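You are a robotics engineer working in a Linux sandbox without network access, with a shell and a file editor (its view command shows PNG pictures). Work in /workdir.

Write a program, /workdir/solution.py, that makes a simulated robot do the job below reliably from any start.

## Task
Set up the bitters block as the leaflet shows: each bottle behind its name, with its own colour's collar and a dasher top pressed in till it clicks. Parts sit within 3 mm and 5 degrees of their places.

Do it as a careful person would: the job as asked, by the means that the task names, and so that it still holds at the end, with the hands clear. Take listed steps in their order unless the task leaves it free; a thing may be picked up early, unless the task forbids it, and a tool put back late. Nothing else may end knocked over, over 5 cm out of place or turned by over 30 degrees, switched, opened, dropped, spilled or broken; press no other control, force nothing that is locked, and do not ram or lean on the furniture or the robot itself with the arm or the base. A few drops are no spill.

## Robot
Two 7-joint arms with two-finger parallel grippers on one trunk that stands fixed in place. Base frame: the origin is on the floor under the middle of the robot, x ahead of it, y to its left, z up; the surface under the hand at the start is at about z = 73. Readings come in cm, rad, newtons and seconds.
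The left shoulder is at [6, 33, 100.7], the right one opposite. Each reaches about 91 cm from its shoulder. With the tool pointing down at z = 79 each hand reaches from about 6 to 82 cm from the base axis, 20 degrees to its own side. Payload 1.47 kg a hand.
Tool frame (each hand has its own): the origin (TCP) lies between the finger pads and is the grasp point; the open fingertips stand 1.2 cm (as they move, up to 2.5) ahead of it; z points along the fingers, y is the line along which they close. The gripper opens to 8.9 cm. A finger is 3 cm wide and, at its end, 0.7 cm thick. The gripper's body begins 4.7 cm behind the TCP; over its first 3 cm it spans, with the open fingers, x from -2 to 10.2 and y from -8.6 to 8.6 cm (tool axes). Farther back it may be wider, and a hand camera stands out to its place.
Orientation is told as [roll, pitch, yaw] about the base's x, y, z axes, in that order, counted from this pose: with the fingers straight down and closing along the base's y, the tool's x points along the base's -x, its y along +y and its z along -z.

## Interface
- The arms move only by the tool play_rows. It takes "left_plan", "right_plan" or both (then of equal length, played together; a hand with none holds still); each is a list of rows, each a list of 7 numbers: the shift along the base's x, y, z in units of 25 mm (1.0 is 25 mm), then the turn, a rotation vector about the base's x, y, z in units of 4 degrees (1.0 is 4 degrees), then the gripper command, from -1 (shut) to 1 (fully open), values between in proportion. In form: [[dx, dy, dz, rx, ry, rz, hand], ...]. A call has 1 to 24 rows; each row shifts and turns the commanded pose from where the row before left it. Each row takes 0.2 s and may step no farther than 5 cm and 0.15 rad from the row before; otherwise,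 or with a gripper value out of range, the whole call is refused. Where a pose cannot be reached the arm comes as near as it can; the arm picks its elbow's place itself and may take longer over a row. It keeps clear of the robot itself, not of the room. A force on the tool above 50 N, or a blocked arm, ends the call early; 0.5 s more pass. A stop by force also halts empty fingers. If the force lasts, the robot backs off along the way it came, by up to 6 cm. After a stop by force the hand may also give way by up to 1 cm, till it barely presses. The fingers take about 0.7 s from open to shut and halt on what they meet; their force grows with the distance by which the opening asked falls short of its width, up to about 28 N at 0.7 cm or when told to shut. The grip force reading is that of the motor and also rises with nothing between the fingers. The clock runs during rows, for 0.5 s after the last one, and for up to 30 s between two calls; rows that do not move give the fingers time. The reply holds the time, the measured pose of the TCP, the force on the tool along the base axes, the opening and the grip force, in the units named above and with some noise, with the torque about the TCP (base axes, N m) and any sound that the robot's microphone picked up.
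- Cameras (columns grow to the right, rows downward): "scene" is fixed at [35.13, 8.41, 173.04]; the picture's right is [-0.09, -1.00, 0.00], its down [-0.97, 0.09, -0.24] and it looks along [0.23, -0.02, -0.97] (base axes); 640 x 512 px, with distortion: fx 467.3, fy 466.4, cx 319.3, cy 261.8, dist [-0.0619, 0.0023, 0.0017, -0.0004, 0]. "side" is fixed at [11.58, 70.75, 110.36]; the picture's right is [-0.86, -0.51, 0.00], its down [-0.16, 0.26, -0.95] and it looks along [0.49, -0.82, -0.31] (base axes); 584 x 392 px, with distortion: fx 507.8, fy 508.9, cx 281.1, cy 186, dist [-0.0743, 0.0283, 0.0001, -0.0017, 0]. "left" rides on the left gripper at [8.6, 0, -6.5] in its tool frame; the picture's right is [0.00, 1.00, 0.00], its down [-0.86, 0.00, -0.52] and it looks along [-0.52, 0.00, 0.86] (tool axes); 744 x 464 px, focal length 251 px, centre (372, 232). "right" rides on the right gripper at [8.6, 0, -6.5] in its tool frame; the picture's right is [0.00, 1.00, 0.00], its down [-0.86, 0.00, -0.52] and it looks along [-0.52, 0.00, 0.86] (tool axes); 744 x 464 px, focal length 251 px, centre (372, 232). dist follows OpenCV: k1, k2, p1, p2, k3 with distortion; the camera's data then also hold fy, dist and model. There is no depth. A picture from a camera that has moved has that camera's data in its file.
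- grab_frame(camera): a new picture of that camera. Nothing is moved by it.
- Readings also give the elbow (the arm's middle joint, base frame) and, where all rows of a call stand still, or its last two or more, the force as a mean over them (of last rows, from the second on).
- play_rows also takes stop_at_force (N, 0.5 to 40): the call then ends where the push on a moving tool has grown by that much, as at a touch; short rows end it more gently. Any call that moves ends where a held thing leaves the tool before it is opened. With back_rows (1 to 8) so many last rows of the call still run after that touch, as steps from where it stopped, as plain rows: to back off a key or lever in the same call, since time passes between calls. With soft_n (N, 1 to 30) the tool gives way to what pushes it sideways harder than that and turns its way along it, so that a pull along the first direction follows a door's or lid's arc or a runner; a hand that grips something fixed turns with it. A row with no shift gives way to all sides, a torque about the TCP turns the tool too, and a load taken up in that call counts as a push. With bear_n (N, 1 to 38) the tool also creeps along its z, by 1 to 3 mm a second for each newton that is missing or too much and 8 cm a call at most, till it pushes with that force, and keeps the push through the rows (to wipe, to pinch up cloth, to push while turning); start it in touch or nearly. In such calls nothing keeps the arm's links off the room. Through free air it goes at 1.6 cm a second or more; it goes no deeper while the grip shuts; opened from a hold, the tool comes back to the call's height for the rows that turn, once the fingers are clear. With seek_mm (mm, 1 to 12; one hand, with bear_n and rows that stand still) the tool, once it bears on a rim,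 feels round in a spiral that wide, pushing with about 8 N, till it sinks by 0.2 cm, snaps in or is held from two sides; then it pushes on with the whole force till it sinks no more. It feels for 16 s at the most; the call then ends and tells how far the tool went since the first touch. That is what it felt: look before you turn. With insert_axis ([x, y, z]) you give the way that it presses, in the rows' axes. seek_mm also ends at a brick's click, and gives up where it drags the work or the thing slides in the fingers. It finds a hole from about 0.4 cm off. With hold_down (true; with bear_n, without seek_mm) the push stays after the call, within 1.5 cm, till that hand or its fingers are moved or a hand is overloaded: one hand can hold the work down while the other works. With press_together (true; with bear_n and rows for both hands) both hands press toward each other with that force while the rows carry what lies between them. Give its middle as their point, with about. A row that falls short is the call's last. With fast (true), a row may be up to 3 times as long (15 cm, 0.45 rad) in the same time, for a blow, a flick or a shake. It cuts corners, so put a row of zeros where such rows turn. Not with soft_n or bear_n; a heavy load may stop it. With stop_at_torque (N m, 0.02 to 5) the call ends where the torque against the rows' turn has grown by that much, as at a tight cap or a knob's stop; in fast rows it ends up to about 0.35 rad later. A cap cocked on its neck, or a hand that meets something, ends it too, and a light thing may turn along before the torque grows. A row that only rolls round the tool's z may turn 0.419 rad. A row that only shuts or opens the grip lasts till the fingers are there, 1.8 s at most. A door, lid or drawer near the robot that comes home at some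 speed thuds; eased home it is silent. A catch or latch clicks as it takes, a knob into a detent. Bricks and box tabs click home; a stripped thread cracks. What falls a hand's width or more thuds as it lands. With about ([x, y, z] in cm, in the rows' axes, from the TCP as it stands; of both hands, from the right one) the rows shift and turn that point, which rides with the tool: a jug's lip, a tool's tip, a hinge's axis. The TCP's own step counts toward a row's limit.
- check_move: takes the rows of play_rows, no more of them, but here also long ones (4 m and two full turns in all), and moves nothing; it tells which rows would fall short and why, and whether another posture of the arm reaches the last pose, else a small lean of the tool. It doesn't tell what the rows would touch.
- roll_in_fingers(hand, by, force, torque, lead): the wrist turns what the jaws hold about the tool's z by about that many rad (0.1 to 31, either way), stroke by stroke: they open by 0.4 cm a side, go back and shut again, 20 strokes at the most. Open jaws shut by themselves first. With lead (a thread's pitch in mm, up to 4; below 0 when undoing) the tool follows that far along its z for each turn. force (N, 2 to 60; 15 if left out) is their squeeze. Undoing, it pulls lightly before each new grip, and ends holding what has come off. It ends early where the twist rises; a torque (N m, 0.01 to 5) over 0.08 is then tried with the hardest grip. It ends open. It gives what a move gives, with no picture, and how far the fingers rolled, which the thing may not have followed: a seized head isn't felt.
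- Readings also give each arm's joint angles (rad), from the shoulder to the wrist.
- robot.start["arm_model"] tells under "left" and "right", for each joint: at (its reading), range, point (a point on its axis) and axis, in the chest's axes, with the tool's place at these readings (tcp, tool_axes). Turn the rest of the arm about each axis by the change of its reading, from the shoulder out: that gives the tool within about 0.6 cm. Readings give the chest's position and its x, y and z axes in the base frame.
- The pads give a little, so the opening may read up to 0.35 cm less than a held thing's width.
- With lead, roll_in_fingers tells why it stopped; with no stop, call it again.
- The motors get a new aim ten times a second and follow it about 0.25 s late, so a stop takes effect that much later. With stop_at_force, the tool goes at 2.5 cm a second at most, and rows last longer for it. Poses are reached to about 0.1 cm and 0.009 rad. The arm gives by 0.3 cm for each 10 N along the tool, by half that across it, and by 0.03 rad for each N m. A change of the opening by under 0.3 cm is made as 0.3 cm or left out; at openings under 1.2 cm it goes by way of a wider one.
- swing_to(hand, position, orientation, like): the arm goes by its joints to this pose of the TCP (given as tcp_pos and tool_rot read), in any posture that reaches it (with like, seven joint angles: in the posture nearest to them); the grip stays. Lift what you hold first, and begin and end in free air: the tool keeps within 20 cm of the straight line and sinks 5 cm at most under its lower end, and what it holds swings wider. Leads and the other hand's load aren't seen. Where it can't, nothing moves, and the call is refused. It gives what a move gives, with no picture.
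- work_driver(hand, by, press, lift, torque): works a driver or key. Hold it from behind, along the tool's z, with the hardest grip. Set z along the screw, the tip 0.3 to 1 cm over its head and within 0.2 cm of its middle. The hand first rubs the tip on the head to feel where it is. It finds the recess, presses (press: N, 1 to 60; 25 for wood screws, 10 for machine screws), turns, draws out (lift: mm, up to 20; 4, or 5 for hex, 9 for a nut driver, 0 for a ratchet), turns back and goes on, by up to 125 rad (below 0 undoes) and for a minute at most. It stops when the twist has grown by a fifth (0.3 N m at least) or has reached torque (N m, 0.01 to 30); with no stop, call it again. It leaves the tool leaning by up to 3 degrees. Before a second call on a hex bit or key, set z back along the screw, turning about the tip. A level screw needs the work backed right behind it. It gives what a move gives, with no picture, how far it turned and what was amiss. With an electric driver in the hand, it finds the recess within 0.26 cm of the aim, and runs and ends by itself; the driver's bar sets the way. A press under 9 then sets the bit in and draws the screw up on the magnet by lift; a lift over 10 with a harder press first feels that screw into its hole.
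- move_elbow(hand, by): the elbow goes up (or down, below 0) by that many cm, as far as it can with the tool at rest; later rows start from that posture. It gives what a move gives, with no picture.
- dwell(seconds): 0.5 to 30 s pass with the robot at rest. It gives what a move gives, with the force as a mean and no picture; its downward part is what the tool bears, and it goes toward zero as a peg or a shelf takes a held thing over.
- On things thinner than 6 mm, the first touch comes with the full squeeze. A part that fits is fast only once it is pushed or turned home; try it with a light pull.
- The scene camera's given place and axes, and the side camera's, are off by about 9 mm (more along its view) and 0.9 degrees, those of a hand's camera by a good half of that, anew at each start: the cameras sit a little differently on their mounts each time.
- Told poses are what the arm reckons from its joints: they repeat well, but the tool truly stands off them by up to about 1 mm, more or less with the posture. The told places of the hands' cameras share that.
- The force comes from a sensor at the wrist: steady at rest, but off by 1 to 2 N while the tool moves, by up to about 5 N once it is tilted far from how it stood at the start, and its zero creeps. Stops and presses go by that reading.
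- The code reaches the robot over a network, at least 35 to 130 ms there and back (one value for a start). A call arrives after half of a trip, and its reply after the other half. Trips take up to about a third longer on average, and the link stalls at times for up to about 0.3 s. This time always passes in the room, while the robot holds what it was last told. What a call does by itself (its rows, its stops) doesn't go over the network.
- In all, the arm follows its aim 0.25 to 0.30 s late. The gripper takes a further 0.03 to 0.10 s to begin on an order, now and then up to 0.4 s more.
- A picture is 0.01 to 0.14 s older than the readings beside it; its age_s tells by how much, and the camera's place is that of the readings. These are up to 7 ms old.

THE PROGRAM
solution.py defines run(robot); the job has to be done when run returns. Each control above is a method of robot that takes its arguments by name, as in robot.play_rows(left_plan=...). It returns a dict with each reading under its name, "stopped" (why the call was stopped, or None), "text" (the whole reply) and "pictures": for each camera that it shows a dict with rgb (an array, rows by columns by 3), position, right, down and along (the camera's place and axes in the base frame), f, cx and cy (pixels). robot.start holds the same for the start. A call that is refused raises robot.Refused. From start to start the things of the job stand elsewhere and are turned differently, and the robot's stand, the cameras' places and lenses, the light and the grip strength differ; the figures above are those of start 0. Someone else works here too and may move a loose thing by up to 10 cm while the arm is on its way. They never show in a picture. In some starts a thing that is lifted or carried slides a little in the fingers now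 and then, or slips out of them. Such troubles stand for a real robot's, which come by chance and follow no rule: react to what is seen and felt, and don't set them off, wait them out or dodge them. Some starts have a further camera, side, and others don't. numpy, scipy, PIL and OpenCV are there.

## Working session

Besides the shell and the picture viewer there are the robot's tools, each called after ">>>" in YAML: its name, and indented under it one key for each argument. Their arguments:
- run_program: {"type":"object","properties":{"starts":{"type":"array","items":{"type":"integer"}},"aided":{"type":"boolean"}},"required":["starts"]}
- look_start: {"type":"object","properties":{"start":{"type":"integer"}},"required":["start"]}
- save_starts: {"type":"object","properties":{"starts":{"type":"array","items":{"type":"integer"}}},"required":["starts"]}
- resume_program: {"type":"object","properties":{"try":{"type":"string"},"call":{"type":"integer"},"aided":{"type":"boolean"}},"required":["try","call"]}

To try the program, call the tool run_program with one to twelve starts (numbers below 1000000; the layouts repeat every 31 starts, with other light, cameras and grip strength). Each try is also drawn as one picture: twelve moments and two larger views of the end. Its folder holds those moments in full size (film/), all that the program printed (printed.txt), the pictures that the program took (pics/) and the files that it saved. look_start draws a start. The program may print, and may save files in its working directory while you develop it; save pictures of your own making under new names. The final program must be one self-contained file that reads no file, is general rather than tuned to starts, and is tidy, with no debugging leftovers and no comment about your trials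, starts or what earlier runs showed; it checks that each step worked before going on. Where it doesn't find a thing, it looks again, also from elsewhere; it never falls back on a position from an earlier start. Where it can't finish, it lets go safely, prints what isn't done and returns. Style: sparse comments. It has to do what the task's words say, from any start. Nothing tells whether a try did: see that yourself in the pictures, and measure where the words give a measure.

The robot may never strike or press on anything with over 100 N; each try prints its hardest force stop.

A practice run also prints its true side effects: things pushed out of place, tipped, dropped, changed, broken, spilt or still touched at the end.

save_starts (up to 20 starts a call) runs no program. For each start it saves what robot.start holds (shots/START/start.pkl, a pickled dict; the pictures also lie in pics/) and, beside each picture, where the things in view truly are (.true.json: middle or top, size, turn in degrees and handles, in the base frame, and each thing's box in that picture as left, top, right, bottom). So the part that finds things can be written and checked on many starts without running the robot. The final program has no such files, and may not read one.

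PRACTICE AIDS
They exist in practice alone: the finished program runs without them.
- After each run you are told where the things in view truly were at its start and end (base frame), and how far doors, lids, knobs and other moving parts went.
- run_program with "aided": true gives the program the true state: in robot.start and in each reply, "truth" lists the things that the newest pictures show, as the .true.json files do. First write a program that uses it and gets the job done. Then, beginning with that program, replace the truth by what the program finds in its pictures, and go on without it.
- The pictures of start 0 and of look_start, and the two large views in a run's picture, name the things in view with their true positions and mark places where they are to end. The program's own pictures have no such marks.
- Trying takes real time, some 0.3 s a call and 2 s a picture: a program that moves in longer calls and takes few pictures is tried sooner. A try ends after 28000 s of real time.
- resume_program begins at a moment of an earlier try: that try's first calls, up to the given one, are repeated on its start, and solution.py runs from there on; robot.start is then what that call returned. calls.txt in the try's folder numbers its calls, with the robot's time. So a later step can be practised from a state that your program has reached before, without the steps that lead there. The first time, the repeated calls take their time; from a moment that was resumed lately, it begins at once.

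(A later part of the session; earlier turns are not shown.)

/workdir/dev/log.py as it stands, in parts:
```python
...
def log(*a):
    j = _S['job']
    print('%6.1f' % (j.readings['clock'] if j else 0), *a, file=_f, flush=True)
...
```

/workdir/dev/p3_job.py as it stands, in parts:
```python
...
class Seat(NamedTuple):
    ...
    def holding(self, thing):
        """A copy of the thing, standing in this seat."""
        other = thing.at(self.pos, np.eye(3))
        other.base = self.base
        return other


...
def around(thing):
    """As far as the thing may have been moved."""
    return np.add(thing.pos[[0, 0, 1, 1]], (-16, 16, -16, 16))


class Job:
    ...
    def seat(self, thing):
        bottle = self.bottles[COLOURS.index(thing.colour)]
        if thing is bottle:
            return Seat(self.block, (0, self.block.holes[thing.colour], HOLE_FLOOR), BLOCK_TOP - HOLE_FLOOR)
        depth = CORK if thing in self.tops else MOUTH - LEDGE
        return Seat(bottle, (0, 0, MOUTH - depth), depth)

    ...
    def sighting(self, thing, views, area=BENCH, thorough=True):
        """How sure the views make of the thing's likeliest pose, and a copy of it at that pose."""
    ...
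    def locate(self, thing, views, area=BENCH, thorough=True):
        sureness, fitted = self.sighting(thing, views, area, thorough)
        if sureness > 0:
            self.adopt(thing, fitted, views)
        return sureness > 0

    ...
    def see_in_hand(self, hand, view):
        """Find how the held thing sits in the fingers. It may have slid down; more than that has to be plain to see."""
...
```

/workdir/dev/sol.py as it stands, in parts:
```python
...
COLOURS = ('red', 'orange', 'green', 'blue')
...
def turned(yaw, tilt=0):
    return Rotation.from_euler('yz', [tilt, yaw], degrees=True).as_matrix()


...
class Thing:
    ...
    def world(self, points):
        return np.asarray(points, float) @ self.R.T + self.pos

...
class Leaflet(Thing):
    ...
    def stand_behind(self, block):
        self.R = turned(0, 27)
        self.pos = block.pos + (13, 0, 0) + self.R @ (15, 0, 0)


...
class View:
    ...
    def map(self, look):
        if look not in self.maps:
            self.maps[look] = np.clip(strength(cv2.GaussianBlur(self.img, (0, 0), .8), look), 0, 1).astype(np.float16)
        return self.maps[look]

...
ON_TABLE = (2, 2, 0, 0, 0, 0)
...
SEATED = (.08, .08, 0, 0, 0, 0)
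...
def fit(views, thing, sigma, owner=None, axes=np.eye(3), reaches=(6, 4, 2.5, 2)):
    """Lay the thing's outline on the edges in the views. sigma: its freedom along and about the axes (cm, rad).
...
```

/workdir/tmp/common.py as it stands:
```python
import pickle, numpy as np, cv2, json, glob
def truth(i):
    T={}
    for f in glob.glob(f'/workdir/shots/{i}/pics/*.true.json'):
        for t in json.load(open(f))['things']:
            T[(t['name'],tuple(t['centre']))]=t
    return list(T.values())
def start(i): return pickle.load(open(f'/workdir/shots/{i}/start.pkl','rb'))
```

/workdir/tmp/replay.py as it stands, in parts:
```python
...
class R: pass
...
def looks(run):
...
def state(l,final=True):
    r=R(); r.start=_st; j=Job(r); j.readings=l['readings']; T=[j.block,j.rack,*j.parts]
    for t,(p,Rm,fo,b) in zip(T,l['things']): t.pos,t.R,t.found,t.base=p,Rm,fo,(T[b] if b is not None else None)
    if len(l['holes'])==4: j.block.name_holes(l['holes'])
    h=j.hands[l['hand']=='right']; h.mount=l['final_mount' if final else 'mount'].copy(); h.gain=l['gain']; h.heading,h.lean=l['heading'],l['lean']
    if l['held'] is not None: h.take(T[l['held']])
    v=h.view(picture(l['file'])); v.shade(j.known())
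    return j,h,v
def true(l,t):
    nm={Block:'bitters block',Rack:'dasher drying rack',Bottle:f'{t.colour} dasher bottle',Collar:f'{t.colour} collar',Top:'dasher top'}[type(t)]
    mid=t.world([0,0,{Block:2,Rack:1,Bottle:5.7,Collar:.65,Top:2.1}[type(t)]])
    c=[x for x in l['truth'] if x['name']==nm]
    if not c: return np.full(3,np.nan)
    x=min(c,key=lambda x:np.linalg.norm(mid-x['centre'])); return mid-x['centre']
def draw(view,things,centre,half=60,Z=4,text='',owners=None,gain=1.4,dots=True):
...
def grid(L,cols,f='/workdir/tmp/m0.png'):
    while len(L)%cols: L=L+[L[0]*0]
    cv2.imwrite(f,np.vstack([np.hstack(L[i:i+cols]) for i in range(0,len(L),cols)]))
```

View /workdir/tmp/m0.png

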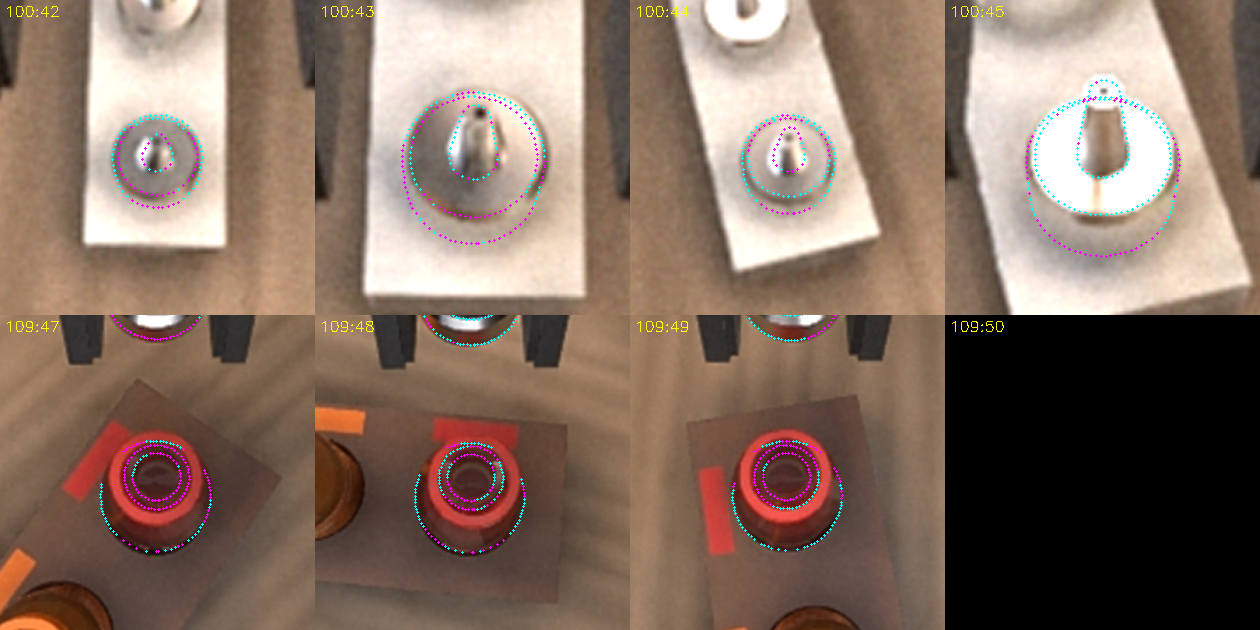

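```bash
cd /workdir && awk '$1>391 && $1<475' runs/018_start109/log.txt | grep -v -E "sight (bitters|dasher|.*collar|rack|block|(green|blue|orange))| way z" | sed -E 's/ j \[[^]]*\]//; s/, .insert_axis.: \[[^]]*\]//' | cut -c1-260 | head -50; ls runs/018_start109/film; grep -n "seek_mm" runs/018_start109/log.txt | sed -E 's/.*(the (left|right) tool went.*)/\1/'
```

```text
 391.6   #199 play l 1  [60.96  3.44 91.36] F [ 0.6  0.  -0.1] w 2.48 
 392.4   #200 play l 11 {'stop_at_force': 6} [61.03  3.39 90.24] F [0.6 0.2 0.4] w 2.48 {'stopped': 'row 7 (left hand): touch'}
 394.5  lowered 1.27 [ 0.09 -0.02  1.27] heading -90 lean 20 (4.5s)
 394.5   #201 play l 8 {'bear_n': 8} [61.07  3.36 90.24] F [-0.2  0.6  7.1] w 2.48 
 396.7   #202 play l 7 {'stop_at_force': 6} [61.08  3.35 90.24] F [0.5 0.  0. ] w 2.48 {'stopped': 'row 3 (left hand): touch'}
 398.0  lowered 1.27 [ 0.12 -0.06  1.27] heading -90 lean 20 (3.5s)
 398.0   #203 play l 8 {'bear_n': 8, 'seek_mm': 4} [61.02  3.41 90.22] F [0.3 0.9 8.2] w 2.48 {'the left tool went since the first touch': '[-0.04, 0.03, -0.02]'}
 415.2   #204 play l 7 {'stop_at_force': 6} [60.99  3.27 90.2 ] F [0.5 0.5 0.3] w 2.48 {'stopped': 'row 4 (left hand): touch'}
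 416.6  lowered 1.23 [ 0.06 -0.13  1.23] heading -90 lean 20 (4.4s)
 416.6 TROUBLE attempt the red top did not go in
 416.6   #205 play l 16  [49.32 -7.23 82.85] F [ 0.5 -0.1  0.1] w 2.48 
 421.4   look k=50
 421.4  in hand [-1.65  0.01  4.32] axis [ 0.34 -0.   -0.94] q ([0.73, 0.71, 0.71, 0.58], 15)  (0.2s)
 421.4   #207 play l 4  [ 49.63 -11.25  80.65] F [0.3 0.4 0. ] w 2.48 
 423.2   #208 play l 1  [ 49.48 -11.16  80.62] F [0.6 0.2 0. ] w 2.48 
 424.0   #209 play l 1  [ 49.5  -11.26  80.65] F [0.4 0.2 0. ] w 2.48 
 424.9   #210 play l 11 {'stop_at_force': 6} [ 49.52 -11.22  79.34] F [0.6 0.  0.2] w 2.48 {'stopped': 'row 6 (left hand): touch'}
 426.8  lowered 1.12 [-0.   -0.    1.12] heading -90 lean 20 (3.3s)
 426.8   #211 play l 8 {'bear_n': 8} [ 49.54 -11.38  78.05] F [-1.   1.2  7.6] w 2.48 
 429.0   #212 play l 2 {'stop_at_force': 6} [ 49.5  -11.36  78.  ] F [0.3 0.1 0.7] w 2.48 {'stopped': 'row 2 (left hand): touch'}
 430.3  lowered -0.22 [-0.05 -0.16 -0.22] heading -90 lean 20 (3.7s)
 430.3   #213 play l 1  [ 49.47 -11.28  77.99] F [0.3 0.2 0.2] w 3.67 
 431.4   #214 play l 5  [ 49.49 -11.24  90.31] F [ 0.5  0.  -0.1] w 3.67 
 433.0   look k=51
 433.0  sight red top 0.37 [ 49.52 -11.3   73.6 ] rack q ([0.67, 0.55], 2)  (0.0s)
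 433.0 PLAN red top to red bottle tilt 0: 1.1 right w 2.48 heading 90 slant 20 (1.1s)
 433.0   #216 play l 19  [ 48.02  42.01 101.94] F [ 0.2  0.3 -0.1] w 3.67 
 438.7   #217 play r 18  [ 49.53 -11.26  90.82] F [-0.2  0.2 -0.4] w 3.72 
 443.0   look k=52
 443.0  sight red top 0.38 [ 49.59 -11.39  73.6 ] rack q ([0.68, 0.57], 2)  (0.0s)
 443.0   #219 play r 4  [ 49.59 -11.38  81.44] F [-0.4  0.4 -0.1] w 3.72 
 444.6   look k=53
 444.6  sight red top 0.23 [ 49.71 -11.44  73.6 ] rack q ([0.62, 0.53], 2)  (0.0s)
 444.6   #221 play r 1  [ 49.72 -11.5   81.43] F [-0.2  0.5 -0.2] w 3.72 
 445.6   #222 play r 1  [ 49.69 -11.39  81.42] F [-0.1  0.4  0. ] w 3.72 
 446.5   #223 play r 7 {'stop_at_force': 4} [ 49.75 -11.44  78.04] F [-0.5  0.3 -0.2] w 3.72 
 448.5   #224 play r 1  [ 49.71 -11.32  78.05] F [-0.1  0.5 -0.1] w 2.48 
 449.8  picked True [-1.66 -0.    4.13] (21.5s)
 449.8   #225 play r 21  [59.99 -0.13 93.51] F [-0.2  0.6 -0.4] w 2.48 
 455.6   look k=54
 455.6  in hand [-1.77 -0.    4.44] axis [ 0.35  0.   -0.94] q ([0.7, 0.68, 0.66, 0.66], 15)  (0.2s)
 455.6  sight red bottle 0.24 [61.08  3.82 74.4 ] block q ([0.49], 1)  (0.0s)
 455.6   #227 play r 4  [61.1   3.99 91.62] F [-0.7  0.4 -0.1] w 2.48 
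 457.6   #228 play r 11 {'stop_at_force': 6} [61.15  3.94 89.41] F [-0.7  0.1  0.4] w 2.48 {'stopped': 'row 11 (right hand): touch'}
 460.4  lowered 0.24 [0.06 0.01 0.24] heading 75 lean 20 (7.6s)
 460.4   #229 play r 1  [61.14  3.93 89.41] F [-0.4  0.2 -0.2] w 3.67 
 461.4   #230 play r 2  [61.08  3.93 93.1 ] F [-0.5  0.5 -0.5] w 3.67 
 462.5   look k=55
 462.5  sight red bottle 0.23 [61.06  3.84 74.4 ] block q ([0.48], 1)  (0.0s)
 462.5  sight red top 0.25 [61.13  3.62 84.4 ] red bottle q ([0.65], 1)  (0.0s)
00_0s.png
01_29s.png
02_66s.png
03_102s.png
04_133s.png
05_169s.png
06_213s.png
07_265s.png
08_331s.png
09_439s.png
10_541s.png
11_643s.png
the left tool went since the first touch': '[-0.12, 0.03, 0.0]'}
the left tool went since the first touch': '[-0.01, -0.06, 0.04]'}
the left tool went since the first touch': '[-0.04, 0.03, -0.02]'}
the right tool went since the first touch': '[-0.4, -0.2, -1.25]'}
```

```bash
cd /workdir/tmp && cat > t2.py <<'E'
from replay import *
ims=[]
L=looks('018_start109')
for k in (46,47,48,49,54):
    j,h,v=state(L[k]); t=j.tops[0]
    if not h.held:
        f,q=fit([v],t,ON_TABLE,t)
    else:
        f,q=fit([v],t,(0,0,.3,0,0,0),t); print(k,'slide',round(q,2),f.pos-t.pos)
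        for sg in ((.3,.08,.3,.015,.01,0),(.3,.08,.3,.015,.08,0),(.3,.3,.3,.1,.1,0)):
            f2,q2=fit([v],f,sg,t,h.R); print('    ',round(q2,2),(f2.pos-f.pos)@h.R,f2.R[:,2]@h.R)
    ims.append(draw(v,[f],f.world([0,0,2.2]),60,3.5,f'109:{k}',[t]))
j,h,v=state(L[48]); f,q=fit([v],j.bottles[0],SEATED,j.bottles[0]); ims.append(draw(v,[f],f.world([0,0,11.4]),35,6,'48',[j.bottles[0]],gain=2.2))
grid(ims,3)
E
python t2.py
```

```text
47 slide 0.65 [ 0.    0.   -0.16]
     0.64 [ 0.14  0.   -0.12] [ 0.34 -0.   -0.94]
     0.62 [ 0.15  0.   -0.11] [ 0.33 -0.   -0.94]
     0.7 [ 0.11 -0.06 -0.11] [ 0.35  0.03 -0.94]
48 slide 0.67 [ 0.    0.   -0.01]
     0.75 [ 0.21  0.03 -0.19] [ 0.34 -0.   -0.94]
     0.76 [ 0.2   0.03 -0.19] [ 0.35 -0.   -0.94]
     0.75 [ 0.2   0.04 -0.2 ] [ 0.35 -0.01 -0.94]
49 slide 0.62 [ 0.    0.   -0.03]
     0.62 [ 0.15 -0.04 -0.12] [ 0.34 -0.   -0.94]
     0.64 [ 0.15 -0.04 -0.08] [ 0.32 -0.   -0.95]
     0.64 [ 0.15 -0.06 -0.07] [ 0.32  0.   -0.95]
54 slide 0.64 [ 0.    0.   -0.32]
     0.7 [-0.13  0.02  0.11] [ 0.35 -0.   -0.94]
     0.49 [-0.02  0.03 -0.2 ] [ 0.43  0.01 -0.9 ]
     0.46 [-0.02  0.03 -0.22] [ 0.44  0.01 -0.9 ]
```

View /workdir/tmp/m0.png

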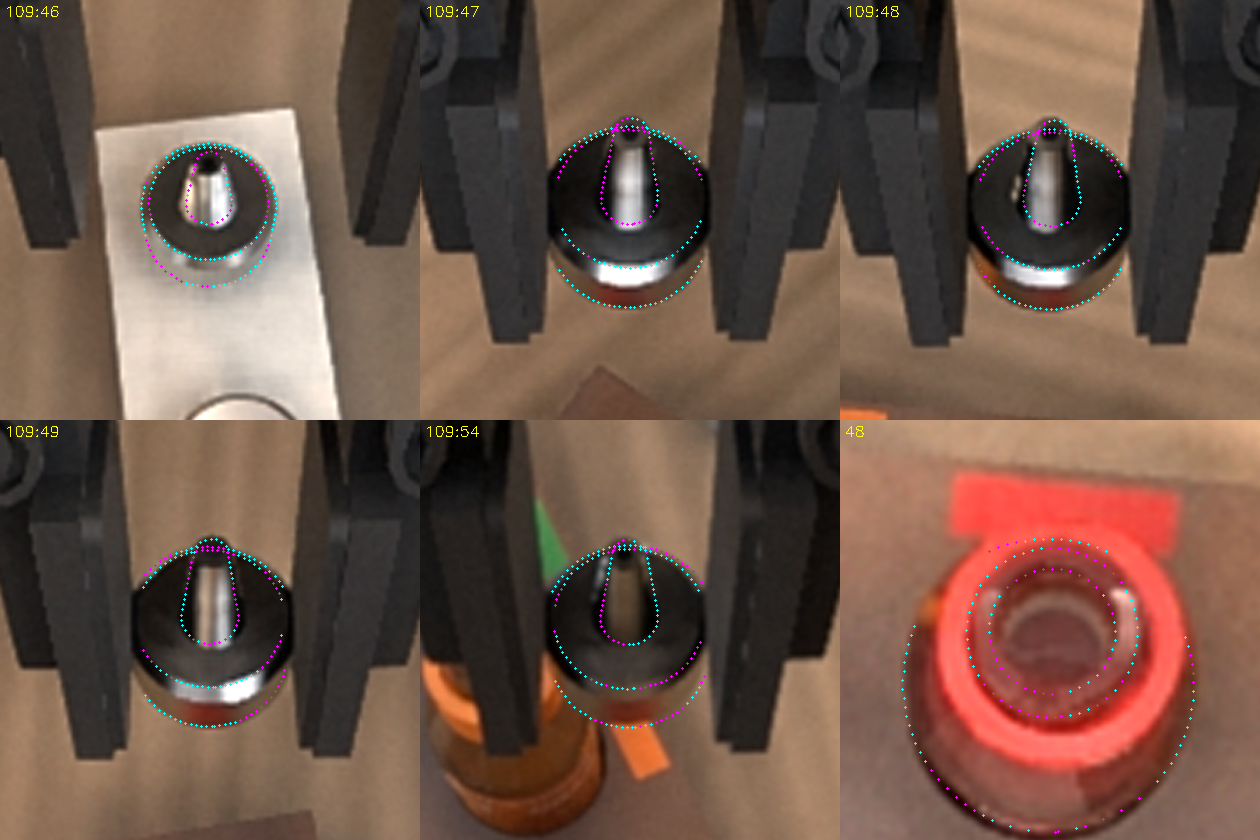

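```bash
cd /workdir && cat > tmp/seg.sh <<'E'
#!/bin/bash
# seg.sh RUN_startS t0 t1 regex-of-sights
awk -v a=$2 -v b=$3 '$1>=a && $1<=b' /workdir/runs/$1/log.txt | awk -v r="$4" '!/ way z/ && (!/ sight / || $0 ~ r)' | sed -E "s/ j \[[^]]*\]//; s/, .insert_axis.: \[[^]]*\]//; s/\{'stopped': 'row [0-9]+ \(\w+ hand\): touch'\}/T/; s/\{'stop_at_force': ([0-9]+)\}/s\1/; s/ \([0-9.]+s\)$//; s/the \w+ tool went since the first touch/went/; s/  +/ /g" | cut -c1-170
E
chmod +x tmp/seg.sh; tmp/seg.sh 018_start104 110 152 "orange bottle"; echo ...; tmp/seg.sh 018_start104 228 335 "orange"
```

```text
 115.2 look k=16
 115.2 in hand [-4.28 -0.07 11.08] axis [ 0.36 0.01 -0.93] q ([0.9, 0.88, 0.87, 0.85], 15) 
 115.2 #55 play l 1 [63.34 0.58 89.86] F [ 0.2 0. -0.6] w 2.03 
 116.2 #56 play l 1 [63.23 0.33 89.85] F [ 0.3 -0.1 -0.6] w 2.03 
 117.0 #57 play l 1 [63.22 0.55 89.83] F [ 0.3 0.2 -0.7] w 2.03 
 117.8 #58 play l 1 [63.24 0.44 89.92] F [ 0.5 0. -0.8] w 2.03 
 118.5 #59 play l 15 s6 [63.24 0.45 88.71] F [-0.3 0.4 -0.9] w 2.03 T
 120.5 lowered 2.43 [-0.05 0.01 2.43] heading -0 lean 21
 120.5 #60 play l 8 {'bear_n': 8} [63.3 0.42 88.78] F [-2.7 2.3 7.2] w 2.03 
 122.7 #61 play l 11 s6 [63.37 0.49 88.62] F [ 0.1 0.3 -1.1] w 2.03 T
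 123.9 lowered 2.34 [0.14 0.05 2.34] heading 0 lean 22
 123.9 #62 play l 8 {'bear_n': 8, 'seek_mm': 4} [63.33 0.39 86.49] F [0.8 2.3 7.1] w 2.0 {'went': '[0.0, -0.06, -0.05]'}
 142.5 #63 play l 4 s6 [63.29 0.45 86.51] F [1.5 0.6 0.1] w 2.0 T
 143.7 lowered 0.23 [ 0.03 -0.01 0.23] heading 2 lean 22
 143.7 #64 play l 1 [63.19 0.32 86.5 ] F [0.4 0. 0.2] w 4.16 
 144.7 #65 play l 3 [63.16 0.39 90.36] F [-0.2 0.6 0. ] w 4.16 
 145.9 look k=17
 145.9 sight orange bottle 0.43 [63.23 0.6 74.4 ] block q ([0.68], 1) 
 145.9 SEARCH orange bottle
 145.9 #67 play l 14 [58.13 12.12 92.96] F [ 0.1 -0.1 0.2] w 8.87 
 149.4 #68 swin l 0 [58.16 12.16 93.03] F [ 0.2 -0.1 0.3] w 8.87 
 150.8 look k=18
 150.8 #70 play l 14 [55.28 -6.83 93. ] F [ 0.1 -0.1 0.4] w 8.87 
...
 228.7 lowered 0.03 [ 0.02 -0.01 0.03] heading 30 lean 20
 228.7 #115 play r 1 [63.47 7.97 86.04] F [ 0.3 0.1 -0.1] w 4.45 
 229.7 #116 play r 3 [63.4 8.01 90.36] F [ 0.1 0.1 -0.4] w 4.45 
 230.9 look k=31
 230.9 PLAN orange collar to orange bottle tilt 0: 0.1 right w 3.08 heading 30 slant 20
 230.9 #118 play r 8 [49.22 24.22 90.7 ] F [ 0.1 0.5 -0.4] w 4.45 
 234.2 #119 swin r 0 [49.16 24.23 90.86] F [0.5 0.6 0. ] w 4.45 
 235.6 look k=32
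 235.6 sight orange collar 0.66 [49.17 24.13 73. ] None q ([0.98, 0.96], 2) 
 235.6 sight orange collar 0.66 [49.17 24.13 73. ] None q ([1.0, 0.96], 2) 
 235.6 #121 play r 5 [49.23 24.16 79.43] F [ 0.4 0.5 -0.1] w 4.45 
 237.3 look k=33
 237.3 sight orange collar 0.60 [49.18 24.14 73. ] None q ([0.94, 0.9], 2) 
 237.3 sight orange collar 0.61 [49.18 24.14 73. ] None q ([0.95, 0.91], 2) 
 237.3 #123 play r 7 s4 [49.23 24.19 76.03] F [ 0.3 0.3 -0.2] w 4.45 
 239.4 #124 play r 1 [49.24 24.18 76.05] F [0.1 0.3 0. ] w 3.11 
 240.6 picked True [-1.11 -0. 2.84]
 240.6 #125 play r 24 [60.63 -2.04 92.02] F [ 0.3 -0.1 -0.3] w 3.11 
 246.8 #126 play r 1 [60.77 -2.18 92.11] F [ 0.3 0.3 -0.4] w 3.11 
 247.6 look k=34
 247.6 in hand [-1.15 0. 2.96] axis [ 0.34 -0. -0.94] q ([0.99, 0.99, 0.99, 0.99], 15) 
 247.6 sight orange bottle 0.11 [63.27 0.73 74.4 ] block q ([0.36], 1) 
 247.6 #128 play r 4 [63.31 0.79 90.03] F [ 0. 0. -0.1] w 3.11 
 249.2 #129 play r 16 s6 [63.31 0.84 88.84] F [0.1 0.3 0.5] w 3.11 T
 251.3 lowered 2.67 [0. 0.06 2.67] heading 45 lean 20
 251.3 #130 play r 8 {'bear_n': 8} [63.36 0.85 88.83] F [-0.5 -0.3 7.8] w 3.11 
 253.5 #131 play r 12 s6 [63.52 0.93 88.79] F [ 0. 0.1 -0.5] w 3.11 T
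 254.8 lowered 2.62 [0.24 0.13 2.62] heading 45 lean 20
 254.8 #132 play r 8 {'bear_n': 8, 'seek_mm': 4} [63.67 1.03 88.66] F [ 1.9 -1. 7.4] w 3.11 {'went': '[0.02, 0.0, -0.09]'}
 272.0 #133 play r 11 s6 [63.74 1.06 88.14] F [ 0.2 -0.2 0.2] w 3.01 T
 273.4 lowered 1.97 [0.49 0.27 1.97] heading 46 lean 21
 273.4 TROUBLE attempt the orange collar did not go in
 273.4 #134 play r 4 [63.71 1.06 91.63] F [ 0.1 0.3 -0.5] w 3.01 
 274.7 #135 play r 10 [59.53 0.74 92.28] F [ 0.1 0.4 -0.3] w 3.01 
 278.1 look k=35
 278.1 in hand [-1.15 0. 2.96] axis [ 0.34 -0. -0.94] q ([0.53, 0.53, 0.53, 0.53], 15) 
 278.1 sight orange bottle 0.46 [63.36 0.55 74.4 ] block q ([0.71], 1) 
 278.1 #137 play r 4 [63.41 0.6 89.96] F [ 0.3 0.3 -0.1] w 3.01 
 279.7 #138 play r 15 s6 [63.47 0.59 89.24] F [0.2 0.4 0.7] w 3.01 T
 281.5 lowered 3.07 [0.04 0.05 3.07] heading -0 lean 20
 281.5 #139 play r 8 {'bear_n': 8} [63.6 0.68 89.24] F [-0.6 -0.1 8.3] w 3.01 
 283.6 #140 play r 13 s6 [63.74 0.76 89.25] F [0. 0. 0.9] w 3.01 T
 285.0 lowered 3.08 [0.34 0.24 3.08] heading -0 lean 21
 285.0 #141 play r 8 {'bear_n': 8, 'seek_mm': 4} [63.9 0.75 89.22] F [-0.3 0. 8.3] w 3.01 {'went': '[0.05, -0.07, -0.02]'}
 302.2 #142 play r 13 s6 [64.09 0.93 89.25] F [ 0.1 0.3 -0.4] w 3.01 T
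 303.6 lowered 3.08 [0.75 0.44 3.08] heading -0 lean 22
 303.6 TROUBLE attempt the orange collar did not go in
 303.6 #143 play r 4 [64.09 0.95 92.71] F [ 0.3 0.1 -0.4] w 3.01 
 305.0 #144 play r 18 [63.38 -3.18 92.32] F [ 0. -0.4 -0.4] w 3.01 
 309.9 look k=36
 309.9 in hand [-1. -0. 2.53] axis [ 0.34 0. -0.94] q ([0.67, 0.66, 0.62, 0.53], 15) 
 309.9 sight orange bottle 0.31 [63.38 0.5 74.4 ] block q ([0.56], 1) 
 309.9 #146 play r 4 [63.33 0.59 89.5 ] F [-0.1 0.2 -0.5] w 3.01 
 311.5 #147 play r 15 s6 [63.39 0.64 89.23] F [-0.1 0. -0.3] w 3.01 T
 312.9 lowered 3.52 [0.02 0.07 3.52] heading 90 lean 20
 312.9 #148 play r 8 {'bear_n': 8} [63.43 0.68 89.22] F [-1.2 -0.4 8. ] w 3.01 
 315.1 #149 play r 15 s6 [63.59 0.81 89.19] F [ 0.1 -0.2 -0.7] w 3.01 T
 316.4 lowered 3.48 [0.26 0.27 3.48] heading 90 lean 21
 316.4 #150 play r 8 {'bear_n': 8, 'seek_mm': 4} [63.51 1.01 87.95] F [ 0.1 0. -0.3] w 3.01 {'stopped': 'row 8 (right hand): it sank and bears again, or is held from two 
 322.1 #151 play r 10 s6 [63.55 1.06 87.93] F [-0.2 0.1 -0.3] w 3.01 T
 323.2 lowered 2.22 [0.22 0.53 2.22] heading 90 lean 21
 323.2 TROUBLE attempt the orange collar did not go in
 323.2 #152 play r 20 [45.96 3.1 76.99] F [ 0. 0. -0.6] w 3.01 
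 328.6 look k=37
 328.6 in hand [-0.97 -0. 2.45] axis [ 0.34 0. -0.94] q ([0.73, 0.73, 0.72, 0.72], 15) 
 328.6 #154 play r 2 [46.01 2.94 76.59] F [-0.1 -0.1 -0.3] w 3.01 
 329.7 #155 play r 1 [46. 3.08 76.63] F [ 0.2 -0.1 -0.5] w 3.01 
 330.5 #156 play r 6 s3 [46. 3.06 76.41] F [-0.1 -0.5 0.2] w 3.01 T
 331.7 lowered 0.78 [ 0.02 -0.02 0.78] heading 105 lean 20
 331.7 #157 play r 1 [46.01 3.18 76.4 ] F [-0.1 0. -0.4] w 4.52 
 332.7 #158 play r 6 [45.97 3.17 90.31] F [ 0. 0. -0.4] w 4.52 
 334.4 look k=38
 334.4 sight orange collar 0.67 [46.36 2.33 73. ] None q ([0.97, 0.96], 2) 
 334.4 SEARCH orange collar
 334.4 #160 play r 19 [38.36 8.51 92.95] F [ 0.2 0.3 -0.4] w 8.87 
```

```bash
cd /workdir/tmp && python -c "
from replay import *
np.set_printoptions(precision=3)
L=looks('018_start104')
for l in L[28:40]: print(l['k'],l['hand'],l['held'],l['readings']['left_ft_torque'],l['readings']['left_contact_force'],l['readings']['right_ft_torque'],l['readings']['right_contact_force'])
print(list(L[30]['readings']))
"; cd ..; tmp/seg.sh 018_start104 478 575 "orange"; grep -n "" runs/018_start104/calls.txt | sed -n '126,131p' | cut -c1-200
```

```text
28 right None [0.04, 0.03, -0.02] [0.1, 0.0, 0.3] [0.06, -0.02, -0.01] [-0.1, -0.2, -0.5]
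29 right None [0.01, 0.04, -0.03] [0.2, 0.2, 0.4] [-0.01, 0.01, 0.01] [0.2, 0.3, -0.3]
30 right 6 [0.03, 0.05, -0.02] [0.2, 0.1, 0.5] [-0.03, 0.01, -0.01] [0.3, 0.3, -0.2]
31 right None [0.06, 0.02, 0.0] [0.1, -0.2, 0.3] [0.0, -0.02, 0.01] [0.1, 0.1, -0.4]
32 right None [0.02, 0.04, -0.01] [0.2, 0.1, 0.5] [-0.11, 0.05, -0.01] [0.5, 0.6, 0.0]
33 right None [0.06, 0.04, 0.0] [0.1, -0.2, 0.7] [-0.08, 0.03, -0.01] [0.4, 0.5, -0.1]
34 right 7 [0.05, 0.02, -0.01] [0.0, -0.1, 0.5] [-0.01, 0.0, 0.01] [0.3, 0.3, -0.4]
35 right 7 [0.03, 0.02, -0.02] [0.0, 0.1, 0.5] [-0.06, -0.03, -0.01] [0.1, 0.4, -0.3]
36 right 7 [0.09, 0.03, 0.01] [0.0, -0.3, 0.6] [0.08, -0.02, 0.0] [0.0, -0.4, -0.4]
37 right 7 [0.06, 0.03, -0.02] [0.1, -0.2, 0.6] [0.04, -0.02, -0.01] [0.0, 0.0, -0.6]
38 right None [0.07, 0.0, -0.02] [-0.2, -0.3, 0.7] [0.02, -0.02, 0.0] [0.0, 0.0, -0.4]
39 right None [0.07, 0.02, -0.02] [0.0, -0.2, 0.6] [-0.01, 0.05, -0.01] [0.4, 0.1, 0.2]
['stopped', 'text', 'clock', 'left_tcp_pos', 'left_tool_rot', 'left_contact_force', 'left_ft_torque', 'left_width', 'left_gripper_force', 'left_joint angles', 'left_elbow', 'right_tcp_pos', 'right_tool_rot', 'right_contact_force', 'right_ft_torque', 'right_width', 'right_gripper_force', 'right_joint angles', 'right_elbow', "right joints allow a turn about the tool's z of", 'chest position', 'chest axes']
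 478.1 #252 play l 8 s4 [ 49.04 -11.65 77.99] F [ 0.1 -0.5 0.3] w 3.64 
 480.3 #253 play l 1 [ 49.04 -11.64 77.99] F [-0.1 -0.2 0.5] w 2.52 
 481.3 picked True [-1.53 0. 4.11]
 481.3 #254 play l 20 [61.67 3.67 93.54] F [-0.2 0. -0.1] w 2.52 
 486.8 look k=61
 486.8 in hand [-1.5 0. 4.01] axis [ 0.35 -0. -0.94] q ([0.64, 0.64, 0.63, 0.62], 15) 
 486.8 sight orange bottle 0.30 [63.23 0.75 74.4 ] block q ([0.55], 1) 
 486.8 #256 play l 4 [63.23 0.76 91.01] F [-0.1 -0.1 0.5] w 2.52 
 488.5 #257 play l 11 s6 [63.34 0.74 90.21] F [0. 0. 1.] w 2.52 T
 490.3 lowered 1.53 [ 0.11 -0.01 1.53] heading -60 lean 20
 490.3 #258 play l 8 {'bear_n': 8} [63.34 0.73 90.21] F [-0.9 0.6 7.7] w 2.52 
 492.5 #259 play l 8 s6 [63.33 0.68 90.09] F [ 0.2 -0.9 1.3] w 2.52 T
 493.9 lowered 1.41 [ 0.13 -0.06 1.41] heading -60 lean 21
 493.9 #260 play l 8 {'bear_n': 8, 'seek_mm': 4} [63.48 0.77 90.04] F [ 0.4 -0.9 8.5] w 2.52 {'went': '[0.05, 0.01, -0.07]'}
 511.2 #261 play l 7 s6 [63.51 0.61 89.4 ] F [-0.1 -0.9 1. ] w 2.48 T
 512.7 lowered 0.72 [ 0.3 -0.16 0.72] heading -60 lean 21
 512.7 TROUBLE attempt the orange top did not go in
 512.7 #262 play l 4 [63.45 0.67 92.91] F [-0.2 -0.1 0.3] w 2.48 
 514.0 #263 play l 10 [64.25 4.4 93.29] F [ 0. -0.3 0.3] w 2.48 
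 517.6 look k=62
 517.6 in hand [-1.42 0. 3.8 ] axis [ 0.35 -0. -0.94] q ([0.67, 0.64, 0.6, 0.59], 15) 
 517.6 sight orange bottle 0.46 [63.33 0.72 74.4 ] block q ([0.71], 1) 
 517.6 #265 play l 4 [63.36 0.63 90.94] F [-0.3 -0.6 0.7] w 2.48 
 519.3 #266 play l 1 [63.35 0.63 90.9 ] F [-0.4 -0.4 0.3] w 2.48 
 520.1 #267 play l 1 [63.23 0.76 90.93] F [-0.5 -0.3 0.5] w 2.48 
 520.9 #268 play l 1 [63.35 0.63 90.88] F [-0.2 -0.3 0.5] w 2.48 
 521.6 #269 play l 11 s6 [63.31 0.61 89.8 ] F [-0.4 -0.4 0.9] w 2.48 T
 523.7 lowered 1.34 [-0. -0.08 1.34] heading -105 lean 20
 523.7 #270 play l 8 {'bear_n': 8} [63.4 0.6 89.81] F [-1.9 0.4 8.1] w 2.48 
 525.9 #271 play l 7 s6 [63.41 0.61 89.74] F [-0.5 -0.2 1.2] w 2.48 T
 527.2 lowered 1.28 [ 0.1 -0.09 1.28] heading -105 lean 20
 527.2 #272 play l 8 {'bear_n': 8, 'seek_mm': 4} [63.23 0.13 89.12] F [-0.5 -0.8 2.3] w 2.48 {'stopped': 'row 8 (left hand): it sank and bears again, or is held from two 
 535.0 #273 play l 5 s6 [63.3 0.06 89.1 ] F [-0.5 -0.6 1.4] w 2.48 T
 536.2 lowered 0.64 [ 0.01 -0.66 0.64] heading -105 lean 20
 536.2 #274 play l 1 [63.3 0.17 89.1 ] F [-0.3 -0.3 0.6] w 3.67 
 537.2 #275 play l 3 [63.24 0.12 93.13] F [-0.4 -0.3 0.2] w 3.67 
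 538.3 look k=63
 538.3 sight orange bottle 0.19 [63.23 0.47 74.4 ] block q ([0.44], 1) 
 538.3 sight orange top -0.04 [63.18 0.35 84.4 ] orange bottle q ([0.36], 1) 
 538.3 TROUBLE attempt the orange top is no longer where it was
 538.3 SEARCH orange top
 538.3 #277 play l 9 [58.16 12.01 93.57] F [-0.2 -0.5 0.6] w 8.87 
 540.9 look k=64
 540.9 #279 play l 14 [55.23 -6.87 93.57] F [-0.1 -0.2 0.7] w 8.87 
 544.4 look k=65
 544.4 sight orange top 0.13 [52.39 -2.18 74.25] None q ([0.58, 0.51, 0.47, 0.44], 41) 
 544.4 #281 play l 15 [67.32 5.1 93.61] F [-0.1 -0.3 0.9] w 8.87 
 550.1 look k=66
 550.1 sight orange top 0.12 [52.42 -2.18 74.25] None q ([0.56, 0.5, 0.45, 0.42], 37) 
 550.1 #283 play l 15 [50.99 -0.65 93.64] F [0.1 0.1 0.8] w 8.87 
 556.9 look k=67
 556.9 sight orange top 0.06 [52.34 -4.71 73. ] None q ([0.48, 0.47, 0.45, 0.44], 39) 
 556.9 PLAN orange top to orange bottle tilt 0: inf None w None heading 0 slant 0
 556.9 PLAN orange top to rack tilt 0: inf None w None heading 0 slant 0
 556.9 PLAN orange top to None tilt 67: inf None w None heading 0 slant 0
 556.9 TROUBLE pick the orange top is out of reach
 556.9 TROUBLE attempt the orange top is out of reach
 556.9 PLAN green top to green bottle tilt 0: 0.3 left w 2.48 heading -90 slant 20
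 556.9 #285 play l 20 [ 47.45 -16.1 93.61] F [-0.3 -0.2 0.5] w 3.67 
 566.0 look k=68
 566.0 #287 play l 5 [ 47.43 -16.16 81.44] F [-0.4 -0.2 0.6] w 3.67 
 567.7 look k=69
 567.7 #289 play l 7 s4 [ 47.48 -16.16 77.91] F [-0.1 -0.3 0.5] w 3.67 
 569.8 #290 play l 1 [ 47.47 -16.16 77.93] F [-0.1 -0.4 0.4] w 2.52 
 570.7 picked True [-1.5 0. 4.06]
 570.7 #291 play l 20 [60.18 -4.93 93.45] F [-0.4 -0.4 0.2] w 2.48 
126:126 247.6 s play_rows
127:127 247.6 s grab_frame
128:128 249.2 s play_rows
129:129 251.3 s play_rows
130:130 253.5 s play_rows
131:131 254.8 s play_rows
```

```bash
cd /workdir/tmp && cat > rel.py <<'E'
from replay import *
from multiprocessing import Pool
def one(run):
    out=[]; L=looks(run)
    for l in L:
        if l['held'] is None or l['held']<6: continue
        j,h,v=state(l); j.leaflet.stand_behind(j.block); t=h.held; b=j.seat(t).base
        if np.linalg.norm((t.pos-b.pos)[:2])>6 or t.lies: continue
        pre=true(l,t); j.see_in_hand(h,v); eh=true(l,t)
        j.locate(j.block,[v],around(j.block)); eb0=true(l,j.seat(b).holding(b)); prev=true(l,b); su,f=j.sighting(b,[v],around(b)); eb=true(l,f)
        A=turned(h.heading)
        out.append((run,l['k'],type(t).__name__,t.colour,su,pre@A,eh@A,eb0@A,prev@A,eb@A))
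    return out
if __name__=='__main__':
    runs=[r.split('/')[-2] for p in ('014','015','016') for r in sorted(glob.glob(f'../runs/{p}_*/looks.pkl'))]
    R=sum(Pool(2).map(one,runs),[]); pickle.dump(R,open('rel.pkl','wb')); print(len(runs),len(R))
    for kind in ('Collar','Top'):
        S=[r for r in R if r[2]==kind]; pre,eh,eb0,prev,eb=(np.array([r[i] for r in S]) for i in range(5,10))
        ok=~np.isnan(eh[:,0]+eb[:,0])&(abs(eh).max(1)<1)
        for n,a in (('held pre',pre),('held',eh),('base by block',eb0),('base prev',prev),('base',eb),('rel',eh-eb),('rel pre',pre-eb),('rel prev',eh-prev),('rel mean',eh-(prev+eb)/2)):
            a=a[ok]; d=np.linalg.norm(a[:,:2],axis=1); print(kind,n.ljust(14),len(a),'mean',a.mean(0),'sd',a.std(0),'>.15: %.2f >.2: %.2f'%((d>.15).mean(),(d>.2).mean()))
        for c in COLOURS:
            m=ok&np.array([r[3]==c for r in S]); a=(eh-eb)[m]; print('   ',c,a.mean(0)[:2],a.std(0)[:2],np.mean([r[4] for r,k in zip(S,m) if k]).round(2))
E
time python rel.py
```

```text
multiprocessing.pool.RemoteTraceback: 
"""
Traceback (most recent call last):
  File "/workdir/tmp/rel.py", line 9, in one
    pre=true(l,t); j.see_in_hand(h,v); eh=true(l,t)
                   ~~~~~~~~~~~~~^^^^^
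  File "/workdir/dev/sol.py", line 1008, in see_in_hand
    pivot = thing.world([0, 0, hand.plan.hold.lowest + .8])
                               ^^^^^^^^^^^^^^
AttributeError: 'NoneType' object has no attribute 'hold'
"""

The above exception was the direct cause of the following exception:

Traceback (most recent call last):
  File "/workdir/tmp/rel.py", line 16, in <module>
    R=sum(Pool(2).map(one,runs),[]); pickle.dump(R,open('rel.pkl','wb')); print(len(runs),len(R))
          ~~~~~~~~~~~^^^^^^^^^^
AttributeError: 'NoneType' object has no attribute 'hold'

real	0m0.837s
user	0m0.885s
sys	0m0.171s
```

```bash
cd /workdir/tmp && sed -i 's/    if l\[.held.\] is not None: h.take(T\[l\[.held.\]\])/    if l["held"] is not None: h.take(T[l["held"]]); h.plan=Plan(hold=h.held.holds[0])/' replay.py && time python rel.py
```

```text
36 385
Collar held pre       184 mean [-0.02 -0.   -0.  ] sd [0.08 0.06 0.05] >.15: 0.11 >.2: 0.03
Collar held           184 mean [-0.01 -0.02 -0.  ] sd [0.07 0.06 0.1 ] >.15: 0.11 >.2: 0.01
Collar base by block  184 mean [-0.16  0.11 -0.01] sd [0.46 0.43 0.1 ] >.15: 0.33 >.2: 0.17
Collar base prev      184 mean [-0.03 -0.01 -0.15] sd [0.19 0.15 0.44] >.15: 0.33 >.2: 0.13
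Collar base           184 mean [-0.03 -0.01 -0.12] sd [0.18 0.12 0.4 ] >.15: 0.19 >.2: 0.07
Collar rel            184 mean [ 0.01 -0.01  0.12] sd [0.17 0.11 0.42] >.15: 0.11 >.2: 0.07
Collar rel pre        184 mean [0.   0.01 0.12] sd [0.18 0.12 0.4 ] >.15: 0.23 >.2: 0.10
Collar rel prev       184 mean [ 0.02 -0.01  0.15] sd [0.19 0.13 0.46] >.15: 0.26 >.2: 0.13
Collar rel mean       184 mean [ 0.02 -0.01  0.13] sd [0.18 0.12 0.43] >.15: 0.16 >.2: 0.06
    red [ 0.01 -0.02] [0.28 0.17] 0.31
    orange [ 0.02 -0.01] [0.06 0.07] 0.34
    green [0.01 0.  ] [0.05 0.05] 0.36
    blue [ 0.02 -0.01] [0.06 0.06] 0.39
Top held pre       201 mean [-0.    0.   -0.01] sd [0.09 0.06 0.09] >.15: 0.14 >.2: 0.02
Top held           201 mean [-0.01 -0.01  0.03] sd [0.09 0.06 0.14] >.15: 0.15 >.2: 0.02
Top base by block  201 mean [-0.01  0.    0.  ] sd [0.09 0.24 0.  ] >.15: 0.20 >.2: 0.10
Top base prev      201 mean [ 0.19 -0.41  0.02] sd [2.25 1.97 0.21] >.15: 0.44 >.2: 0.25
Top base           201 mean [ 0.22 -0.41  0.02] sd [2.24 1.96 0.21] >.15: 0.35 >.2: 0.23
Top rel            201 mean [-0.23  0.4   0.01] sd [2.24 1.97 0.25] >.15: 0.31 >.2: 0.23
Top rel pre        201 mean [-0.22  0.41 -0.03] sd [2.24 1.96 0.23] >.15: 0.33 >.2: 0.24
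Top rel prev       201 mean [-0.2   0.41  0.01] sd [2.24 1.97 0.25] >.15: 0.38 >.2: 0.26
Top rel mean       201 mean [-0.21  0.41  0.01] sd [2.24 1.97 0.25] >.15: 0.32 >.2: 0.23
    red [0.16 0.32] [1.22 1.85] 0.29
    orange [-0.6  0.9] [3.37 2.59] 0.24
    green [-0.1  -0.15] [0.36 1.1 ] 0.3
    blue [-0.01  0.01] [0.1  0.08] 0.3
real	0m49.429s
user	1m32.184s
sys	0m0.599s
```

```bash
cd /workdir/tmp && cat > rel2.py <<'E'
import pickle,numpy as np,sys
np.set_printoptions(precision=2,suppress=True,linewidth=200)
R=pickle.load(open('rel.pkl','rb'))
for kind in ('Collar','Top'):
    S=[r for r in R if r[2]==kind]; pre,eh,eb0,prev,eb=(np.array([r[i] for r in S]) for i in range(5,10)); su=np.array([r[4] for r in S])
    ok=(abs(eh).max(1)<.6)&(abs(eb).max(1)<.6)&(abs(prev).max(1)<.6)
    for n,a in (('held pre',pre),('held',eh),('base by block',eb0),('base prev',prev),('base',eb),('rel',eh-eb),('rel pre',pre-eb),('rel prev',eh-prev),('rel mean',eh-(prev+eb)/2)):
        a=a[ok]; d=np.linalg.norm(a[:,:2],axis=1); print(kind,n.ljust(14),len(a),'mean',a.mean(0),'sd',a.std(0),'>.15: %.2f >.2: %.2f'%((d>.15).mean(),(d>.2).mean()))
    d=np.linalg.norm((eh-eb)[:,:2],axis=1)
    print('  by sureness',[(lo,int((ok&(su>lo)&(su<hi)).sum()),float(np.sqrt((d[ok&(su>lo)&(su<hi)]**2).mean()).round(3))) for lo,hi in ((-1,.15),(.15,.25),(.25,.35),(.35,1))])
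    for r,k,e in zip(S,ok,d):
        if k and e>.2: print('   ',r[0],r[1],r[3],round(r[4],2),'pre',r[5],'held',r[6],'blk',r[7][:2],'prev',r[8][:2],'base',r[9][:2])
E
python rel2.py
```

```text
Collar held pre       162 mean [-0.02 -0.   -0.  ] sd [0.08 0.06 0.05] >.15: 0.12 >.2: 0.03
Collar held           162 mean [-0.01 -0.03 -0.01] sd [0.07 0.06 0.09] >.15: 0.12 >.2: 0.01
Collar base by block  162 mean [-0.03 -0.01 -0.01] sd [0.09 0.1  0.08] >.15: 0.27 >.2: 0.10
Collar base prev      162 mean [-0.03 -0.02  0.  ] sd [0.08 0.1  0.04] >.15: 0.30 >.2: 0.09
Collar base           162 mean [-0.03 -0.02  0.  ] sd [0.08 0.08 0.04] >.15: 0.15 >.2: 0.05
Collar rel            162 mean [ 0.02 -0.01 -0.01] sd [0.06 0.06 0.09] >.15: 0.04 >.2: 0.01
Collar rel pre        162 mean [ 0.    0.02 -0.  ] sd [0.08 0.08 0.06] >.15: 0.17 >.2: 0.04
Collar rel prev       162 mean [ 0.02 -0.01 -0.01] sd [0.07 0.08 0.09] >.15: 0.20 >.2: 0.06
Collar rel mean       162 mean [ 0.02 -0.01 -0.01] sd [0.06 0.07 0.09] >.15: 0.09 >.2: 0.01
  by sureness [(-1, 1, 0.243), (0.15, 15, 0.102), (0.25, 53, 0.081), (0.35, 93, 0.084)]
    016_start24 34 orange 0.15 pre [-0.11 -0.03 -0.03] held [-0.11 -0.03 -0.05] blk [-0.2   0.06] prev [-0.1  -0.02] base [-0.15  0.19]
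    016_start26 36 orange 0.14 pre [ 0.02  0.06 -0.03] held [0.01 0.14 0.  ] blk [0.09 0.26] prev [0.01 0.28] base [0.16 0.33]
Top held pre       168 mean [0. 0. 0.] sd [0.09 0.05 0.06] >.15: 0.12 >.2: 0.02
Top held           168 mean [-0.   -0.01  0.04] sd [0.09 0.06 0.13] >.15: 0.12 >.2: 0.02
Top base by block  168 mean [-0.02 -0.02  0.  ] sd [0.09 0.09 0.  ] >.15: 0.23 >.2: 0.11
Top base prev      168 mean [-0.   -0.03 -0.  ] sd [0.1  0.09 0.  ] >.15: 0.33 >.2: 0.11
Top base           168 mean [ 0.03 -0.03  0.  ] sd [0.09 0.08 0.  ] >.15: 0.23 >.2: 0.08
Top rel            168 mean [-0.03  0.02  0.04] sd [0.09 0.07 0.13] >.15: 0.18 >.2: 0.08
Top rel pre        168 mean [-0.03  0.03  0.  ] sd [0.09 0.08 0.06] >.15: 0.20 >.2: 0.09
Top rel prev       168 mean [-0.    0.02  0.04] sd [0.1  0.09 0.13] >.15: 0.26 >.2: 0.12
Top rel mean       168 mean [-0.02  0.02  0.04] sd [0.09 0.08 0.13] >.15: 0.18 >.2: 0.08
  by sureness [(-1, 7, 0.167), (0.15, 42, 0.144), (0.25, 74, 0.109), (0.35, 45, 0.116)]
    014_start11 49 red 0.25 pre [0.06 0.05 0.01] held [0.06 0.05 0.1 ] blk [ 0.01 -0.15] prev [ 0.1  -0.15] base [ 0.1  -0.14]
    014_start3 66 blue 0.2 pre [-0.02  0.    0.04] held [-0.02  0.   -0.03] blk [-0.05 -0.2 ] prev [-0.06 -0.16] base [ 0.14 -0.13]
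    014_start3 67 blue 0.22 pre [-0.02  0.    0.04] held [-0.06 -0.12  0.01] blk [-0.03 -0.21] prev [ 0.16 -0.15] base [ 0.21 -0.17]
    014_start8 48 red 0.21 pre [-0.11  0.02  0.  ] held [-0.11  0.02  0.15] blk [-0.08 -0.09] prev [-0.09 -0.15] base [ 0.06 -0.1 ]
    014_start8 49 red 0.19 pre [-0.11  0.02  0.  ] held [-0.11  0.02  0.12] blk [-0.08 -0.1 ] prev [ 0.06 -0.11] base [ 0.05 -0.11]
    015_start0 90 orange 0.17 pre [-0.07 -0.1   0.11] held [-0.07 -0.1  -0.  ] blk [0.09 0.09] prev [0.08 0.12] base [0.13 0.06]
    015_start0 96 orange 0.1 pre [-0.13 -0.05  0.02] held [-0.13 -0.05  0.08] blk [-0.07  0.16] prev [-0.07  0.12] base [0.09 0.19]
    015_start0 97 orange 0.25 pre [-0.09  0.1  -0.01] held [-0.09  0.1  -0.21] blk [0.07 0.05] prev [ 0.2  -0.05] base [0.22 0.04]
    015_start14 102 blue 0.38 pre [-0.17 -0.09 -0.1 ] held [-0.17 -0.09 -0.15] blk [-0.11  0.  ] prev [0.12 0.02] base [ 0.06 -0.02]
    015_start5 94 green 0.2 pre [-0.01  0.1   0.14] held [-0.01  0.1   0.04] blk [0.14 0.06] prev [0.05 0.02] base [0.23 0.04]
    016_start18 57 orange 0.05 pre [0.03 0.13 0.02] held [0.03 0.13 0.08] blk [-0.03  0.  ] prev [-0.    0.09] base [-0.09 -0.04]
    016_start30 50 red 0.25 pre [-0.06  0.06  0.04] held [-0.06  0.06  0.07] blk [-0.11 -0.12] prev [-0.18 -0.04] base [ 0.13 -0.12]
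    016_start30 72 blue 0.33 pre [-0.16 -0.01 -0.31] held [-0.16 -0.01 -0.13] blk [-0.03 -0.07] prev [ 0.04 -0.05] base [ 0.05 -0.05]
```

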